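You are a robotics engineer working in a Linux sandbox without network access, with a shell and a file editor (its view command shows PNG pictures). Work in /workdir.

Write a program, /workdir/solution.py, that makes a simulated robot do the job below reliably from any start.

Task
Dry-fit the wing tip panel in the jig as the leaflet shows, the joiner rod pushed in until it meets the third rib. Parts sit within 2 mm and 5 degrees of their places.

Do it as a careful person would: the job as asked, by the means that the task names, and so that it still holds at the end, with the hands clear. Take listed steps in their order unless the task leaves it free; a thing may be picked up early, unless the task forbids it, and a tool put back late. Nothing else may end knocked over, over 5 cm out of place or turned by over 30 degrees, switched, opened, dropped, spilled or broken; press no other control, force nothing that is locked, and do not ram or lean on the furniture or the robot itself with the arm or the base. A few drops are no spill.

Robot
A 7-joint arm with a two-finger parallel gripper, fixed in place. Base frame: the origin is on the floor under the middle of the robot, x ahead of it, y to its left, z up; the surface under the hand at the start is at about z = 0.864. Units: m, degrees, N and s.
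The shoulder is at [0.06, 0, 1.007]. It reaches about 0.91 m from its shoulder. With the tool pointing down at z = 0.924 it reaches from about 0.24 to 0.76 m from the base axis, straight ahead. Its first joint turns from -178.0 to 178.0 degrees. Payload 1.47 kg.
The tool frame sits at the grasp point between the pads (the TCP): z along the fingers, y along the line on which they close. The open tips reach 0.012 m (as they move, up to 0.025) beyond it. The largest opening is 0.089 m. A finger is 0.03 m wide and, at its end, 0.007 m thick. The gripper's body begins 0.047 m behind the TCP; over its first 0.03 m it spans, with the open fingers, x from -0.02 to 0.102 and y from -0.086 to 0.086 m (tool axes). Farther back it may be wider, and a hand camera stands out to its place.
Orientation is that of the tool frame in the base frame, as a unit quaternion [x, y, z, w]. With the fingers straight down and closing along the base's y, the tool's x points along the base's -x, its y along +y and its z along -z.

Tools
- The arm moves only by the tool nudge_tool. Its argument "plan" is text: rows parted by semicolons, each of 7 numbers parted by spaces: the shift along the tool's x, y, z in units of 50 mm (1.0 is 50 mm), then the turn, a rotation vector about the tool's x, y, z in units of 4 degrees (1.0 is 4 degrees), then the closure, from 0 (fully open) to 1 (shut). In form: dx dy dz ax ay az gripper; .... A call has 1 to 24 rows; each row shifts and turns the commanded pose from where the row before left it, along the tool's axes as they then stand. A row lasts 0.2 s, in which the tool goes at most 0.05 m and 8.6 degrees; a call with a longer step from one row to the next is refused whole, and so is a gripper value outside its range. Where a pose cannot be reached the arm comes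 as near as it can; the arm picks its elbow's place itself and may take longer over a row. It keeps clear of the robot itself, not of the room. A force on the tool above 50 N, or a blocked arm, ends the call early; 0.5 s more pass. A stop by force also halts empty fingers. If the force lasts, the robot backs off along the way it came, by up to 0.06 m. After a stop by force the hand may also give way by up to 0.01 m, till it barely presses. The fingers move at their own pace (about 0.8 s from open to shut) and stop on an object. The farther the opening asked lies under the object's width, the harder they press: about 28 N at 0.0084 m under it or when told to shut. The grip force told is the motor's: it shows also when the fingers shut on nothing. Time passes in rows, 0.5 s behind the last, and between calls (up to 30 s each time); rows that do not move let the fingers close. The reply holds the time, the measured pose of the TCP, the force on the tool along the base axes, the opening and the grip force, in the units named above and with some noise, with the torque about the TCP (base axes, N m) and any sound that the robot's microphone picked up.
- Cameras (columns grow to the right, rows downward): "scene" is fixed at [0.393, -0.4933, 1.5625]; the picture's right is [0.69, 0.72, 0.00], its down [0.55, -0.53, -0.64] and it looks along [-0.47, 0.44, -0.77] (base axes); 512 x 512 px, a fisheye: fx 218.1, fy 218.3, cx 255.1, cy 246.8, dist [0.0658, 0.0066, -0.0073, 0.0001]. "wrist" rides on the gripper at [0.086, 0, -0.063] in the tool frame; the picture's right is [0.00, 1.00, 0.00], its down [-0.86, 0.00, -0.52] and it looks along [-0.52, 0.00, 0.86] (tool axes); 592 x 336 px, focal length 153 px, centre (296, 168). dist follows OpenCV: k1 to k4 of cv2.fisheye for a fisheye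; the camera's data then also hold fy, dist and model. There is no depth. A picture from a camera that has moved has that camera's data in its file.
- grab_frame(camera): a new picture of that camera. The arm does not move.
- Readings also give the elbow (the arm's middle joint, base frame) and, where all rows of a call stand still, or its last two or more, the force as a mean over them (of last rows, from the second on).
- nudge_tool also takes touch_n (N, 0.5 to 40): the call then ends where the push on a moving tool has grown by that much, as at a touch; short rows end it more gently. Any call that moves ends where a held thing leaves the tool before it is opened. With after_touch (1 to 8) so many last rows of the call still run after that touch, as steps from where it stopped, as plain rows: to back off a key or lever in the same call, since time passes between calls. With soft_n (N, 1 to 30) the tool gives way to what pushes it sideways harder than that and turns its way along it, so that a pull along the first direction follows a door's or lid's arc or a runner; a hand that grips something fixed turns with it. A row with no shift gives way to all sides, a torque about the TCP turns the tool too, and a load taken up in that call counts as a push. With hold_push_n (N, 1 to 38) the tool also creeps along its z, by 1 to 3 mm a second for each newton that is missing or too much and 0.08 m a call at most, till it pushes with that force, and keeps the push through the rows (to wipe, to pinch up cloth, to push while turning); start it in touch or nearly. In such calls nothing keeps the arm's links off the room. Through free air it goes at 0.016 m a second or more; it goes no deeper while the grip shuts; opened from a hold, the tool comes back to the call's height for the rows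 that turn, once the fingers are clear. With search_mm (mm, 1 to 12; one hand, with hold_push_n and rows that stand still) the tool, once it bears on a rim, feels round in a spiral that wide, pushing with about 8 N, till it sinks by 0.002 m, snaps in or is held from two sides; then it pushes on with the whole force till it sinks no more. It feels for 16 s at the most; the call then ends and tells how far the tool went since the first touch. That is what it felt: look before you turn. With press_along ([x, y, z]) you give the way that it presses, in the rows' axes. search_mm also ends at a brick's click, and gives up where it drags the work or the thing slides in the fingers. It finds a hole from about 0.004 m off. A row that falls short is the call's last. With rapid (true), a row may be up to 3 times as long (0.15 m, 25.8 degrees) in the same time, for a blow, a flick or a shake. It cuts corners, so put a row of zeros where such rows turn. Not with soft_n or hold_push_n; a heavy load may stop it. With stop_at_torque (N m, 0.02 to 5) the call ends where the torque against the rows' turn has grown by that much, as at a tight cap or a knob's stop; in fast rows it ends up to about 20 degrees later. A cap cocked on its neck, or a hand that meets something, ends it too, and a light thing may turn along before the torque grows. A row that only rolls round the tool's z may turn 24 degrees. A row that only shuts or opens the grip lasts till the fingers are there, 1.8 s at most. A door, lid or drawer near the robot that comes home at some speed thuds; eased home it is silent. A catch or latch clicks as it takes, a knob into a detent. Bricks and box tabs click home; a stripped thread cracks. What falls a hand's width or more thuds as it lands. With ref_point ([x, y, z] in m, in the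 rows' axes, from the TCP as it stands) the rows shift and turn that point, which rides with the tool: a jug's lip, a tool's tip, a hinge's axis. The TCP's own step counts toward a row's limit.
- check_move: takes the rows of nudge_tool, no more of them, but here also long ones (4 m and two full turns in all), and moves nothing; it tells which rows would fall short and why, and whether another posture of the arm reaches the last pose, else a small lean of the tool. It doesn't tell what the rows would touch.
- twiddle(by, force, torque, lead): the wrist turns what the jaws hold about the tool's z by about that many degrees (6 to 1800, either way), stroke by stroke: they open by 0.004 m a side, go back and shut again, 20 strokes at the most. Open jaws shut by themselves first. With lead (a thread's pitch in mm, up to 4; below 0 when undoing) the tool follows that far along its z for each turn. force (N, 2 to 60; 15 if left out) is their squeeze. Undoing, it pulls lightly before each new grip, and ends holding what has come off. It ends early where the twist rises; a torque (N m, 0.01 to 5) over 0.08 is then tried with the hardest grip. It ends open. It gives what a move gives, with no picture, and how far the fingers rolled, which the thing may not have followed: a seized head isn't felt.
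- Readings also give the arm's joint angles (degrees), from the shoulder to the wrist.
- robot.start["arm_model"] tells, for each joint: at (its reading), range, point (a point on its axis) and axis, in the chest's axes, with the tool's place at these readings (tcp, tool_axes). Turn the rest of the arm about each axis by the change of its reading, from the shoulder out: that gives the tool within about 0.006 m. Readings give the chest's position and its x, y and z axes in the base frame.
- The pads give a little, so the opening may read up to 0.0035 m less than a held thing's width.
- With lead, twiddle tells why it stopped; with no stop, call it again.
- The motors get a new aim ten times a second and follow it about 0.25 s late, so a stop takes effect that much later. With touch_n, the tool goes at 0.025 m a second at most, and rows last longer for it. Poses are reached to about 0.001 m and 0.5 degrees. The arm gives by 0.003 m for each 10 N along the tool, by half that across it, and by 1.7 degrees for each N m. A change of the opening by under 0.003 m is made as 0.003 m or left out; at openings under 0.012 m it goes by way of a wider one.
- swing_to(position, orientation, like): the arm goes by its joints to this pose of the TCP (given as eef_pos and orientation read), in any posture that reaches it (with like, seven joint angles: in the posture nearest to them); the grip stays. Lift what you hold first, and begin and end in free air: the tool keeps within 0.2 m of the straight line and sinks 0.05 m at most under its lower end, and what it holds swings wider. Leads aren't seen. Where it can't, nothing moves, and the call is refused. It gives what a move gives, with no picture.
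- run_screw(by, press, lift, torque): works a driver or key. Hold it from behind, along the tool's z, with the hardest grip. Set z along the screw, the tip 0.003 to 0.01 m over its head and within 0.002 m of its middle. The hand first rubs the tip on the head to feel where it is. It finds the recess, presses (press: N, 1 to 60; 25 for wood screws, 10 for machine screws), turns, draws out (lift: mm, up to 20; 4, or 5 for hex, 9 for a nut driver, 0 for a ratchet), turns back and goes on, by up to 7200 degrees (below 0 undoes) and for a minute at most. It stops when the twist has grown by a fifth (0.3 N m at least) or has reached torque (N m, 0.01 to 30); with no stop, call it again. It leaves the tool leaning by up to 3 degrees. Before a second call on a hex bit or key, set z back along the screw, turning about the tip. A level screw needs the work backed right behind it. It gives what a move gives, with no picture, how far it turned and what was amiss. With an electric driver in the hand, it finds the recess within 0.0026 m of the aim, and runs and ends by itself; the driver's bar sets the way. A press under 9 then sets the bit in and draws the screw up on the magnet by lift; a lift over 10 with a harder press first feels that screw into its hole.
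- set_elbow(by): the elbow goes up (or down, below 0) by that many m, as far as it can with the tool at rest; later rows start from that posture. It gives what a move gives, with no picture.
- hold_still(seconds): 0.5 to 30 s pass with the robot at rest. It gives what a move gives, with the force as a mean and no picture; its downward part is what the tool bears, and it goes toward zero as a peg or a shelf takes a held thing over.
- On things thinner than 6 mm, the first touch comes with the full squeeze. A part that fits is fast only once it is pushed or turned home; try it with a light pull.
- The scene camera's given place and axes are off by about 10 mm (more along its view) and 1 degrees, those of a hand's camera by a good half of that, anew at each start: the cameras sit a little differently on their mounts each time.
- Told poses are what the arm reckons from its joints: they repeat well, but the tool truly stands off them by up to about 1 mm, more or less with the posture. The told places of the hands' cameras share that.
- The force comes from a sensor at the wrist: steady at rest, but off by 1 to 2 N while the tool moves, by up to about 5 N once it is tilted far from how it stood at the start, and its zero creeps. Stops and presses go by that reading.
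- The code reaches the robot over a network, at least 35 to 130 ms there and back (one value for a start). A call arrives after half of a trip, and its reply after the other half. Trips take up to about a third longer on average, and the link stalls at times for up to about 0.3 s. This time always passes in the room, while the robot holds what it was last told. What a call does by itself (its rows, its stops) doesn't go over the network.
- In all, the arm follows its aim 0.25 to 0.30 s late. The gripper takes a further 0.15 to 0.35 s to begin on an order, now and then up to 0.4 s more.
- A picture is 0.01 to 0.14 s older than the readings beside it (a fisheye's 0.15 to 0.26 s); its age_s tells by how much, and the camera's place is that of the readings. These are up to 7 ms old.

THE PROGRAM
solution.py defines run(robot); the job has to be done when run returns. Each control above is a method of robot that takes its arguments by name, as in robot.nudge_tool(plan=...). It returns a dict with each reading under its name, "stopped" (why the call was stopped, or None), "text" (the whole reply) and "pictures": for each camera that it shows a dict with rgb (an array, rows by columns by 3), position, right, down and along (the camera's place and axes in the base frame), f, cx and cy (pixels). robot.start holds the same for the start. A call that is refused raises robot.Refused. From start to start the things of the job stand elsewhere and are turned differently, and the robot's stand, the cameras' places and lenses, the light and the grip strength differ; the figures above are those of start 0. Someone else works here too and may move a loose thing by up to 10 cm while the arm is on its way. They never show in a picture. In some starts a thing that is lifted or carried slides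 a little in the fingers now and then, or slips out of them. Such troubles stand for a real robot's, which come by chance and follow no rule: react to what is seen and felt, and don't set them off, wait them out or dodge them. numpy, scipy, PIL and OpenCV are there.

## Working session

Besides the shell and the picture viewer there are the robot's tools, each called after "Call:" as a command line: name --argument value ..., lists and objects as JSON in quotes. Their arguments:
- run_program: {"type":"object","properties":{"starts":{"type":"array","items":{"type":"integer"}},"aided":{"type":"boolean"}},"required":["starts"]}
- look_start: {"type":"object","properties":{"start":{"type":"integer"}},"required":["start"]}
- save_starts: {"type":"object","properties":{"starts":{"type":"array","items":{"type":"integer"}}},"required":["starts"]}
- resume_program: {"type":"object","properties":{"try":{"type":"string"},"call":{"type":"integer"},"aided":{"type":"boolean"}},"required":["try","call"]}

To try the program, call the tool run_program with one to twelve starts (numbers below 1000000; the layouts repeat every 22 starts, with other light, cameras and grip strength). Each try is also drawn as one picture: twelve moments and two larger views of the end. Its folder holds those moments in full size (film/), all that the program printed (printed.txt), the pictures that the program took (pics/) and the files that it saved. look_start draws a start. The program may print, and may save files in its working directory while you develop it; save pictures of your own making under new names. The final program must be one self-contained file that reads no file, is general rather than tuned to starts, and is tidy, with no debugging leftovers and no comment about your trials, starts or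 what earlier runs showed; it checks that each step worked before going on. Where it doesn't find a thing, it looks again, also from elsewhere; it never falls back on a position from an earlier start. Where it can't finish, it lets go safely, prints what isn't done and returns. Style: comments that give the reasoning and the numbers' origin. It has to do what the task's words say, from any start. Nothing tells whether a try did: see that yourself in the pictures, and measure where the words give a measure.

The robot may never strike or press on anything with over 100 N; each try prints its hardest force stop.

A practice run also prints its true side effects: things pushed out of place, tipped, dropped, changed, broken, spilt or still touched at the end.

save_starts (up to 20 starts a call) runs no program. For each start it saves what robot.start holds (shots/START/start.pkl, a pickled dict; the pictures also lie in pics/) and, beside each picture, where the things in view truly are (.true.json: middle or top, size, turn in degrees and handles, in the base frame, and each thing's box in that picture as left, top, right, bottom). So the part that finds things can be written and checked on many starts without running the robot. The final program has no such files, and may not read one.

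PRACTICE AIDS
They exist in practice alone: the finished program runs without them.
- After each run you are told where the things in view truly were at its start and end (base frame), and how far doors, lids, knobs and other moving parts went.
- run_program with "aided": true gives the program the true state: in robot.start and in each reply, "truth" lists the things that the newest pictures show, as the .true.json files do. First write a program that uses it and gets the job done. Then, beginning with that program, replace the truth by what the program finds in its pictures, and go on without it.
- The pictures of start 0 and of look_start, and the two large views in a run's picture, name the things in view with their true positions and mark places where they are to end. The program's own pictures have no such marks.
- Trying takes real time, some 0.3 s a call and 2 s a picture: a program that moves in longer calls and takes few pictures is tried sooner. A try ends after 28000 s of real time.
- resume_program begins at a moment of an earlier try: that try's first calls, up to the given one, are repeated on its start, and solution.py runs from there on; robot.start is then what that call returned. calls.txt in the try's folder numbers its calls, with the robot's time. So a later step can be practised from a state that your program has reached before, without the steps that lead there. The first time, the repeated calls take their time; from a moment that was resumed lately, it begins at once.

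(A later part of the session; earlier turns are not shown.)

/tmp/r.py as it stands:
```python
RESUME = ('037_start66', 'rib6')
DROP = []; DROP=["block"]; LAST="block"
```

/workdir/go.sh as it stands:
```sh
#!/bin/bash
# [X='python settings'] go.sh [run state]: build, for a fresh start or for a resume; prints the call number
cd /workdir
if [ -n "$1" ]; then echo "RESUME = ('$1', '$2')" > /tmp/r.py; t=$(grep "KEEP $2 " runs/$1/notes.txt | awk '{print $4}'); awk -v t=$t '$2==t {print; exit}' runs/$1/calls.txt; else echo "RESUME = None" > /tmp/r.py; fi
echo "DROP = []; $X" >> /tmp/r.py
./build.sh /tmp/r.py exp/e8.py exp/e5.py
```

```bash
cd /workdir; cat src/60_fit.py src/70_run.py src/90_debug.py; cat build.sh; cat exp/e5.py exp/e8.py
```

```text
    # ------------------------------------------------------------ setting parts into the jig

    def present(self, place, height):
        """Holds the part over its place and measures how it lies in the hand. Gives the view from there and the jig
        as that view has it: the arm's small errors change with its posture, and cancel within one picture."""
        arm, shape = self.arm, self.arm.part.shape
        # Only the tail's end tells how a rib or the block lies lengthwise, so that is held over the white plan.
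        tailed = shape in (RIB, TIP_BLOCK)
        arm.travel(leaning(above(self.jig @ frame(0, -25 * tailed) @ place, height) @ inv(arm.held)), self.bench + CLEAR)
        view, body = arm.look(), [Body(shape, arm.held)]
        rough = fit([view], view.hand, body, (4, 0, 0, 0, 0, 0), reaches=(7, 3)).pose if tailed else view.hand
        seen = fit([view], rough, body, (1, 0.4, 0.4, 0.3, 0.4, 0.3))
        arm.held = inv(view.hand) @ seen.pose @ arm.held
        others = [Body(shape, view.hand @ arm.held), *placed(self.jig, self.fitted)]
        jig = fit([view], self.jig, alone(JIG), (1, 1, 0.5, 0.1, 0.1, 0.3), others).pose
        print('   in hand', untwist(inv(view.hand) @ seen.pose), seen.support, arm.opening, 'jig', untwist(inv(self.jig) @ jig))  #D
        return view, level(jig, self.jig[2, 3])

    def sweep(self, about, move):
        """Bears lightly on what is in the way and slides to and fro, so that an edge drops into its gap. Move is a shift
        and turn in the frame about. The hand ends midway between the walls that it meets; tells whether it met two."""
        arm, start, walls = self.arm, above(self.arm.aim, -1), []
        arm.follow([start])
        for side in (1, -1, 1):
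            end = about @ twist(side * move) @ inv(about) @ start
            if arm.follow([between(arm.aim, end, share) for share in (0.25, 0.5, 0.75, 1)], touch_n=4):
                # A stop takes the downward push off as well.
                walls.append(arm.aim)
                start = above(start, -0.7)
                arm.follow([above(arm.aim, -0.7)])
            if len(walls) == 2 or (side < 0 and not walls):
                break
        ends = walls or [start]
        arm.follow([between(arm.aim, between(ends[0], ends[-1], 0.5), share) for share in (0.5, 1)])
        print('      sweep', move, [np.round(untwist(inv(about) @ wall @ inv(start) @ about) @ move / norm(move), 1) for wall in walls], about[:3, :3].T @ arm.force)  #D
        return len(walls) == 2

    def seat(self, goal, held, moves, within, probe=(0, 0, 0), tilt=frame(), beyond=2):
        """Lowers a frame that the hand holds to its goal. Where it stops short, it is swept by one of the moves
        after the other, till the probe point is within that height of its place. Gives the height that is left."""
        arm, force = self.arm, 2
        for move in (*moves, None):
            arm.feel(goal @ level(inv(goal) @ arm.aim @ held, -beyond) @ tilt @ inv(held), force, 3)
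            height = carry(inv(goal) @ arm.pose @ held, probe)[2] - probe[2]
            print('    down', bool(arm.reply['stopped']), round(height, 1), untwist(inv(goal) @ arm.pose @ held), goal[:3, :3].T @ arm.force)  #D
            if height < within or move is None:
                return height
            # Between two walls the part is in its gap, and a firmer push overcomes their friction.
            force = 4 if self.sweep(goal, move) else 2

    def press(self, point, moves):
        """Feels with the shut fingertips how far a part's top stands over that point of the jig. A part that stands
        proud is rubbed to and fro, so that it slides off whatever it rides on. The hand leans, so only the
        tips' edge on the robot's side bears."""
        arm, spot = self.arm, self.jig @ frame(*point)
        hand = leaning(spot @ frame(0, 7, -tip_height(0), 180), spot @ frame(yaw=90), least=12)
        arm.set_opening(0)
        arm.travel(leaning(above(hand, 14)), self.bench + CLEAR)
        print('   press', point)  #D
        height = self.seat(spot, inv(hand) @ spot, moves, 1, beyond=5)
        self.withdraw()
        return height

    # Each put_ method brings the held part to its place and tells whether it went in far enough to be let go.

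    def put_spar(self, place):
        arm = self.arm
        goal = self.present(place, 30)[1] @ place
        # The root post is taller than the stop at the tip, so the spar can be run up to it first.
        arm.go(goal @ frame(3, 0, 30) @ inv(arm.held))
        arm.feel(goal @ frame(3, 0, 17) @ inv(arm.held), 2)
        arm.feel(goal @ frame(-4, 0, 17) @ inv(arm.held), 1.5)
        print('    post', untwist(inv(goal) @ arm.pose @ arm.held))  #D
        arm.follow([goal @ frame((inv(goal) @ arm.pose @ arm.held)[0, 3] + 0.6, 0, 17) @ inv(arm.held)])
        return self.seat(goal, arm.held, [2 * ALONG, 2 * ACROSS, 3 * ALONG, 3 * ACROSS], 3) < 5.5

    def put_edge(self, place):
        arm = self.arm
        # Front edge first: tilted like that it comes down behind the front guides with its tail still high.
        tilt = frame(0, -11.5, 2.2, roll=7) @ frame(0, 13)
        jig = self.present(place @ tilt, 12)[1]
        arm.go(above(jig @ place @ tilt, 10) @ inv(arm.held))
        height = self.seat(jig @ place @ level(tilt), arm.held, [2.5 * ALONG] * 2, 1, tilt=frame(roll=7))
        arm.feel(jig @ frame(0, -5) @ inv(jig) @ arm.aim, 4)
        print('    guides', untwist(inv(jig @ place @ level(tilt)) @ arm.pose @ arm.held), jig[:3, :3].T @ arm.force)  #D
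        return height < 8

    def put_rib(self, place):
        arm, station = self.arm, place[0, 3]
        view, jig = self.present(place, 37)
        # Spar and trailing edge have some play, so the rib is aimed at slot and notch as they lie.
        others = [Body(RIB, view.hand @ arm.held), Body(JIG, jig), *placed(jig, self.fitted[2:])]
        spar, edge = (fit([view], jig @ body.pose, alone(body.shape), (0.6, 0.3, 0.2, 0.2, 0.05, 0.15), others)
                      for body in self.fitted[:2])
        slot, notch = carry(inv(jig) @ spar.pose, [station, 0, 0]), carry(inv(jig) @ edge.pose, [station, -10, 0])
        print('   slot', slot - [station, SPAR_Y, 0], spar.support, 'notch', notch - [station, 62.3, 0], edge.support)  #D
        goal = jig @ frame(*slot[:2], 0, -np.degrees(np.arctan2(*(notch - slot)[:2])))
        held = arm.held @ frame(0, SPAR_Y - RIB_Y)
        # The tail is kept up till the slot is on the spar: dragged to and fro it would tip the trailing edge over.
        raised = frame(roll=2.5)
        arm.go(above(goal, 37) @ raised @ inv(held))
        height = self.seat(goal, held, [2.5 * ACROSS, 2 * ALONG, 2.5 * ACROSS, 3.5 * ALONG, 5 * ACROSS], 5.5, tilt=raised)
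        if height >= 5.5:
            # A rib that has slid down in the fingers reads too high; but on the spar it is held from both sides.
            if not self.sweep(goal, 3 * ACROSS):
                return False
            held = above(held, 1 - height)
        self.seat(goal, held, [1.5 * ROUND, 2.5 * ROUND], 5, probe=(0, 97, 0))
        return True

    def put_block(self, place):
        arm = self.arm
        goal = self.present(frame(2) @ place, 34)[1] @ place @ frame(0, SPAR_Y - RIB_Y)
        held = arm.held @ frame(0, SPAR_Y - RIB_Y)
        # It passes the last rib's crown at a distance, and closes up to it over the spar.
        arm.go(goal @ frame(2, 0, 34) @ inv(held))
        arm.feel(goal @ frame(2, 0, 23) @ inv(held), 2)
        arm.feel(goal @ frame(0, 0, 21) @ inv(held), 2)
        # One finger comes down on that rib, which leaves the block to slide the rest of the way.
        rest = 27 - inv(held)[2, 3]
        height = self.seat(goal, held, [2 * ACROSS, 1.5 * ALONG, 3 * ACROSS, 1.5 * ROUND, 2.5 * ALONG], rest + 1.2)
        arm.follow([above(arm.aim, 1)])
        return height < 14

    def put_stick(self, place):
        arm = self.arm
        goal = self.present(place, 22)[1] @ place
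        arm.go(above(goal, 14) @ inv(arm.held))
        return self.seat(goal, arm.held, [2 * ACROSS, 2.5 * ALONG, ROUND, 3 * ACROSS], 2) < 4

    def thread(self, tip, face, lever):
        """Feeds the rod's tip through the bore in the rib with that face, pecking round its rim if need be.
        For that the rod swivels about a point that far behind the face. Tells whether it got through."""
        arm = self.arm
        line = arm.aim @ tip @ frame(face - (inv(self.jig) @ arm.aim @ tip)[0, 3])
        for peck in range(30):
            y, z = 0.45 * np.sqrt(peck) * np.array([np.cos(2.4 * peck), np.sin(2.4 * peck)])      # a sunflower's spiral
            aside = line @ frame(-lever) @ frame(yaw=np.degrees(y / lever), pitch=-np.degrees(z / lever)) @ frame(lever)
            arm.follow(arm.way_to(aside @ frame(-3) @ inv(tip), 5))
            arm.touch(aside @ frame(7) @ inv(tip), 2, 5)
            print('    peck', round(y, 1), round(z, 1), six(inv(self.jig) @ arm.pose @ tip) - [face, 0, 0, 0, 0, 0], self.jig[:3, :3].T @ arm.force)  #D
            if (inv(self.jig) @ arm.pose @ tip)[0, 3] > face + 4:
                self.ease()
                return True
        return False

    def ease(self):
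        """The ribs are loose, and a rod that is fed too high lifts them. So it is let down onto the bore's floor."""
        self.arm.feel(above(self.arm.aim, -3), 1, 1)
        print('    eased', bool(self.arm.reply['stopped']), six(inv(self.jig) @ self.arm.pose), self.jig[:3, :3].T @ self.arm.force)  #D

    def shift_along(self, distance):
        """The aim, moved along the jig toward the tip."""
        return self.jig @ frame(distance) @ inv(self.jig) @ self.arm.aim

    def put_rod(self, place):
        """Feeds the rod through the two bored ribs, as far as the hand can go beside the root post."""
        arm, jig = self.arm, self.jig
        # The rod is round, so the hand can lean about it to reach the far end of the jig.
        high = jig @ frame(-136, BORE[0], 25)
        tip = inv(leaning(high @ inv(arm.held @ frame(65)), high @ frame(yaw=90))) @ high
        arm.travel(high @ inv(tip), self.bench + CLEAR)
        # The camera cannot tell how high the tip is in the hand; a touch on the plan can.
        touched = arm.touch(above(high, -28) @ inv(tip), 1.2, 2)
        error = (inv(jig) @ arm.pose @ tip)[2, 3] - 5
        print('    plan', touched, error, jig[:3, :3].T @ arm.force)  #D
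        if touched and error < 9:
            # Between the pads the rod can only have slid or tipped along the fingers.
            tip = frame(z=-error / arm.pose[2, 2]) @ tip
            arm.go(jig @ frame(-136, *BORE) @ inv(tip), 5)
            if self.thread(tip, STATIONS[0] - 1.5, 128):
                arm.touch(arm.aim @ tip @ frame(STATIONS[1] - 6 - (inv(jig) @ arm.aim @ tip)[0, 3]) @ inv(tip), 3, 5)
                self.ease()
                if self.thread(tip, STATIONS[1] - 1.5, 50):
                    arm.touch(self.shift_along(-180 - (inv(jig) @ arm.pose)[0, 3]), 3, 5)
                    print('    fed', six(inv(jig) @ arm.pose @ tip), jig[:3, :3].T @ arm.force)  #D
                    return True
        arm.follow(arm.way_to(self.shift_along(-136 - (inv(jig) @ arm.pose @ tip)[0, 3]), 3))
        return False

    def push_rod(self, place):
        """Pushes the rod home with the side of the shut fingers. Gives how far its end stands out beyond its place."""
        arm, end = self.arm, self.jig @ place @ frame(-65)
        # The fingers come down behind the end of a rod that has only just entered the second bore.
        pusher = leaning(end @ frame(-72, 4, -6), end @ frame(-72, 0, 0, 90))
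        arm.grip(0)
        arm.travel(pusher, self.bench + CLEAR)
        for force in (3, 6):
            arm.touch(end @ frame(62) @ inv(end) @ pusher, force, 5)
            # With the rod against the third rib, the finger's middle reads 14.1 mm from the place of the rod's end.
            proud = -(inv(end) @ arm.pose)[0, 3] - 14.1
            print('    pushed', proud, self.jig[:3, :3].T @ arm.force)  #D
            if proud < 1.2:
                break
        arm.follow(arm.way_to(self.shift_along(-12), 6))
        self.withdraw()
        return proud

    # ------------------------------------------------------------ the steps

    def fetch(self, part):
        """If the tip block could not be taken by its crown where it lay, it is set down and taken afresh."""
        self.pick(part)
        if part is BLOCK and norm(untwist(self.arm.held @ BLOCK.grip)) > 4:
            self.stow()
            self.pick(part)

    def insert(self, step):
        """Puts the held part in and lets go; tells whether it went in. Let go too high, it would fall over."""
        try:
            seated = step.put(self, step.place)
        except Trouble:
            seated = False
        if seated:
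            self.release(step.part.width + step.part.play)
        else:
            print('    GAVE UP')  #D
            self.withdraw()
        return seated

    def standing_out(self, step):
        """By how much the part is felt to stand out of its place, at each of its marks. Pressing drives it home."""
        heights = [self.press(*mark) for mark in step.marks] or [self.push_rod(step.place)]
        print('   heights', np.round(heights, 1))  #D
        return np.array(heights)

    def install(self, step):
        """Fetches a part, puts it in and feels whether it is home. One that is not is taken out and put in again.
        Tells whether it went in at the first go."""
        part, place, proud = step.part, self.jig @ step.place, None
        for attempt in range(9):
            try:
                if self.arm.part:
                    # It did not go in. Every other time it is taken back for a fresh grip.
                    if attempt % 2 == 0:
                        self.stow()
                        self.fetch(part)
                elif proud is None:
                    self.fetch(part)
                elif part is JOINER_ROD and min(proud) > 0:
                    break                # lifting it would pull the ribs out
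                elif min(proud) <= -3.5 or not self.take(part, above(place, np.mean(proud))):
                    self.recover(part, place)
                    self.fetch(part)
                proud = self.standing_out(step) if self.insert(step) else None
            except Dropped as drop:
                print('DROPPED', drop)  #D
                self.withdraw()
                self.recover(part, drop.pose)
                proud = None
            if proud is not None and is_home(proud):
                self.fitted.append(Body(part.shape, step.place))
                return attempt == 0
        raise Trouble(f"the {part.name} does not go into its place")

    def press_again(self, steps, marks):
        """Presses parts home once more, the last one first, at so many of their marks."""
        for step in reversed(steps):
            if not is_home([self.press(*mark) for mark in step.marks[:marks]]):
                raise Trouble(f"the {step.part.name} has come out of its place")

    def let_go(self):
        """Ends safely: what the hand holds goes back onto its stand, or else is set down where it is."""
        arm = self.arm
        try:
            self.withdraw()
            if arm.part:
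                self.stow()
        except (Trouble, Dropped, arm.robot.Refused):
            self.set_aside()


def is_home(proud):
    """Seated parts read from 1.7 mm low to 0.3 mm high, and what rides on something reads 3 mm or more."""
    return -3.5 < min(proud) and max(proud) < 1.5


# A step of the leaflet: the part, its place in the jig, how it is put in, and the marks at which it is pressed.
# A mark is a point on the part's top and the ways to rub it there.
Step = namedtuple("Step", "part place put marks")


def both_ends(y, z, *moves):
    return [((x, y, z), moves) for x in (-100, 100)]


def leaflet(job):
    """The steps in their order. Which rib goes where is told when their turn comes."""
    yield Step(MAIN_SPAR, frame(0, SPAR_Y), Job.put_spar, both_ends(-39.5, 17.4, 2 * ALONG))
    yield Step(EDGE, frame(0, 72.2), Job.put_edge, both_ends(75, 3.7, 2.5 * ACROSS, 2.5 * ALONG))
    for rib, x in zip(job.sort_ribs(), STATIONS):
        yield Step(rib, frame(x, RIB_Y), Job.put_rib, [((x, 45, 11.7), [1.5 * ALONG, 2.5 * ALONG, 4 * ALONG]), ((x, -28, 26.9), [ACROSS])])
    yield Step(BLOCK, frame(137.3, RIB_Y), Job.put_block,
               [((145, -28, 26.9), [2 * ALONG, 2 * ROUND, 2 * ACROSS]), ((145, 45, 11.7), [1.5 * ALONG])])
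    yield Step(NOSE, frame(-10.5, -74, 13.5), Job.put_stick, both_ends(-78, 15.6, 2 * ACROSS, 2 * ALONG))
    yield Step(CAP, frame(-10.5, SPAR_Y, 21), Job.put_stick, both_ends(-40, 26.6, 2 * ACROSS, 2 * ALONG))
    yield Step(JOINER_ROD, frame(STATIONS[2] - 1.5 - 65, *BORE), Job.put_rod, [])


def run(robot):
    job, done = Job(robot), []
    try:
        job.survey()
        for step in leaflet(job):
            # Pulling a part out again or feeding the rod may lift the others, and pressing the dowel rocks the ribs on
            # their round chins. The spar is not pressed again: it lies under the ribs and goes down with them.
            if not job.install(step):
                job.press_again(done[1:], marks=2)
            elif step.part in (NOSE, JOINER_ROD):
                job.press_again(done[1:], marks=1)
            done.append(step)
        print("The panel is dry-fitted, with the joiner rod against the third rib.")
    except (Trouble, robot.Refused) as trouble:
        left = [part.name for part in PARTS if not any(step.part is part for step in done)]
        print(f"Not done: {trouble}. Not fitted: {', '.join(left) or 'nothing'}.")
        try:
            job.let_go()
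        except (Trouble, robot.Refused) as trouble:
            print(f"The hand could not be brought clear: {trouble}.")


# ---------------------------------------------------------------- debug
import pickle, os, time, traceback, builtins, random
np.set_printoptions(precision=2, suppress=True, linewidth=200)
LOG = dict(views=[], calls=[], searches=[])
def six(p): return np.r_[p[:3, 3], angles(p)]
_look = Arm.look
def look(self):
    got = {}; grab = self.robot.grab_frame
    class R:
        def grab_frame(s, **k): got.update(grab(**k)); return got
    robot, self.robot = self.robot, R()
    try: v = _look(self)
    finally: self.robot = robot
    c = self.camera
    LOG['views'].append(dict(hand=v.hand, opening=self.opening, mount=c.mount, focal=c.focal, centre=c.centre, told=c.told, call=len(LOG['calls']), truth=got.get('truth'), t=got.get('t')))
    v.number = len(LOG['views']) - 1
    return v
Arm.look = look
_note = Arm.note
def note(self, reply):
    _note(self, reply)
    LOG['calls'].append({k: reply.get(k) for k in ('t', 'eef_pos', 'orientation', 'contact_force', 'torque', 'grip_width', 'grasp_force', 'joint angles', 'stopped', 'text', 'truth')})
Arm.note = note
def dump(): pickle.dump(LOG, open('log.pkl', 'wb'))
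def state(job):
    return dict(jig=job.jig, bench=job.bench, white=job.white, stands=dict(job.stands), waiting=[p.name for p in job.waiting],
              fitted=[([p.name for p in PARTS if p.shape is b.shape][0], b.pose) for b in job.fitted], mount=job.arm.camera.mount, told=job.arm.camera.told,
              focal=job.arm.camera.focal, centre=job.arm.camera.centre, aim=job.arm.aim, closure=job.arm.closure, extra=getattr(job, 'extra', None))
def keep(job, name):
    pickle.dump(state(job), open(f'state_{name}.pkl', 'wb')); print('KEEP', name, 't', job.arm.reply['t'])
def restore(robot, path):
    st = pickle.load(open('/workdir/runs/' + path, 'rb')); job = Job.__new__(Job); arm = job.arm = Arm.__new__(Arm)
    arm.robot = robot; arm.hold(None); arm.closure = st['closure']; arm.note(robot.start); arm.aim = st['aim']
    c = arm.camera = Camera.__new__(Camera); c.mount, c.told, c.focal, c.centre = st['mount'], st['told'], st['focal'], st['centre']
    job.jig, job.bench, job.white, job.stands, job.extra = st['jig'], st['bench'], st['white'], st['stands'], st['extra']
    job.waiting = [p for p in PARTS if p.name in st['waiting']]
    job.fitted = [Body([p.shape for p in PARTS if p.name == n][0], pose) for n, pose in st['fitted']]
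    arm.square_up(); return job
def quiet():
    out = open('notes.txt', 'w')
    def say(*a): builtins.print(*[round(float(x), 2) if isinstance(x, (float, np.floating)) else x for x in a], file=out, flush=True)
    globals()['print'] = say
_sort = Job.sort_ribs
def sort_ribs(job):
    if not getattr(job, 'extra', None): job.extra = [p.name for p in _sort(job)]; print(job.extra)
    return [[p for p in PARTS if p.name == n][0] for n in job.extra]
Job.sort_ribs = sort_ribs
_over = Job.look_over
def look_over(job, line):
    LOG['searches'].append(dict(state(job), line=line, first=len(LOG['views']))); print('  look over', six(inv(job.jig) @ line), 't', job.arm.reply['t'], 'search', len(LOG['searches']) - 1)
    return _over(job, line)
Job.look_over = look_over
NAMES = 'spar edge rib1 rib2 rib3 rib4 rib5 rib6 block nose cap rod'.split()
#!/bin/bash
# build.sh main.py : program parts + debug hooks + an experiment
cd /workdir; cat src/[1-7]*.py src/90_debug.py "$@" > solution.py; python3 -m py_compile solution.py
def run(robot):
    quiet()
    job = restore(robot, RESUME[0] + f'/state_{RESUME[1]}.pkl') if RESUME else Job(robot); arm = job.arm
    try:
        if not RESUME: job.survey(); keep(job, 'survey')
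        LOG['jig'] = job.jig; done = []; drops(job) if 'drops' in globals() else 0
        for name, step in zip(NAMES, leaflet(job)):
            if len(done) >= len(job.fitted):
                if not job.install(step): print('PRESS AGAIN'); job.press_again(done[1:], 2)
                elif step.part in (NOSE, JOINER_ROD): job.press_again(done[1:], 1)
                keep(job, name)
            done.append(step)
            if name == globals().get('LAST'): break
        else: print('FINAL'); builtins.print('finished')
    except Exception as e: print(traceback.format_exc()); builtins.print(repr(e))
    dump()
def drops(job):
    random.seed(int(job.white.sum() * 1e6))
    todo = list(DROP) if isinstance(DROP, (list, tuple)) else random.sample(NAMES, DROP); print('WILL DROP', todo)
    lift = job.lift
    def bad(part, held):
        name = NAMES[len(job.fitted)]
        if name not in todo: return lift(part, held)
        todo.remove(name); arm = job.arm; u = random.uniform; arm.hold(part, held)
        arm.go(leaning(above(arm.aim, 25)), 8)
        thin = part.width < 4
        arm.go(leaning(above(arm.aim, u(5, 25)) @ frame(u(-4, 4), u(-6, 6) if thin else u(-2, 2), 0, u(-4, 4), 0, u(-12, 12) * (thin or part is BLOCK))), 8)
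        arm.hold(None); arm.grip(part.width + 14); arm.closure = 1; arm.part, arm.held, arm.width = part, held, part.width
        arm.rise(job.bench + CLEAR); arm.grip(0)
    job.lift = bad
```

Call:
resume_program --try "037_start66" --call 348 --aided true

```text
start 66: the program ran to its end; ended at 1067 s after 310 calls; force stops 0; side effects: none; picture: runs/038_start66/film.png
truly, at the start (base frame, m): slotted main spar middle [0.282, 0.33, 0.884], turned -48.0 degrees; notched trailing edge middle [0.307, 0.353, 0.886], turned -48.0 degrees; bored root rib middle [0.566, 0.118, 0.886], turned -72.0 degrees; bored root rib middle [0.541, 0.198, 0.886], turned -72.0 degrees; outer rib middle [0.532, 0.225, 0.886], turned -72.0 degrees; outer rib middle [0.549, 0.171, 0.886], turned -72.0 degrees; outer rib middle [0.558, 0.145, 0.886], turned -72.0 degrees; outer rib middle [0.575, 0.092, 0.886], turned -72.0 degrees; slotted tip block middle [0.028, 0.746, 0.877], turned 132.0 degrees; leading edge dowel middle [0.246, 0.299, 0.883], turned -48.0 degrees; square top spar middle [0.264, 0.314, 0.883], turned -48.0 degrees; carbon joiner rod middle [0.146, 0.624, 0.884], turned -19.0 degrees; stick rest middle [0.28, 0.329, 0.873], turned -48.0 degrees; wing panel leaflet middle [0.618, 0.575, 1.179], turned -45.0 degrees; rib holder middle [0.551, 0.157, 0.872], turned -72.0 degrees
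truly, at the end (base frame, m): slotted main spar middle [0.385, 0.428, 0.889], turned -45.0 degrees; notched trailing edge middle [0.461, 0.503, 0.884], turned -45.0 degrees; bored root rib middle [0.35, 0.498, 0.893], turned -45.0 degrees; bored root rib middle [0.315, 0.533, 0.893], turned -45.0 degrees; outer rib middle [0.385, 0.463, 0.893], turned -45.0 degrees; outer rib middle [0.421, 0.428, 0.893], turned -45.0 degrees; outer rib middle [0.456, 0.392, 0.893], turned -45.0 degrees; outer rib middle [0.492, 0.357, 0.893], turned -45.0 degrees; slotted tip block middle [0.498, 0.346, 0.893], turned -45.0 degrees; leading edge dowel middle [0.246, 0.298, 0.883], turned -49.0 degrees; square top spar middle [0.263, 0.314, 0.883], turned -49.0 degrees; carbon joiner rod middle [0.146, 0.624, 0.884], turned -19.0 degrees; waxed paper carton middle [0.686, 0.431, 0.889], turned -51.0 degrees; wing panel leaflet middle [0.618, 0.575, 1.179], turned -45.0 degrees; stick rest middle [0.28, 0.328, 0.873], turned -49.0 degrees; rib holder middle [0.551, 0.158, 0.872], turned -72.0 degrees
```

```bash
cd /workdir; cp -r src old/src_038; ./go.sh
```

```text
(no output)
```

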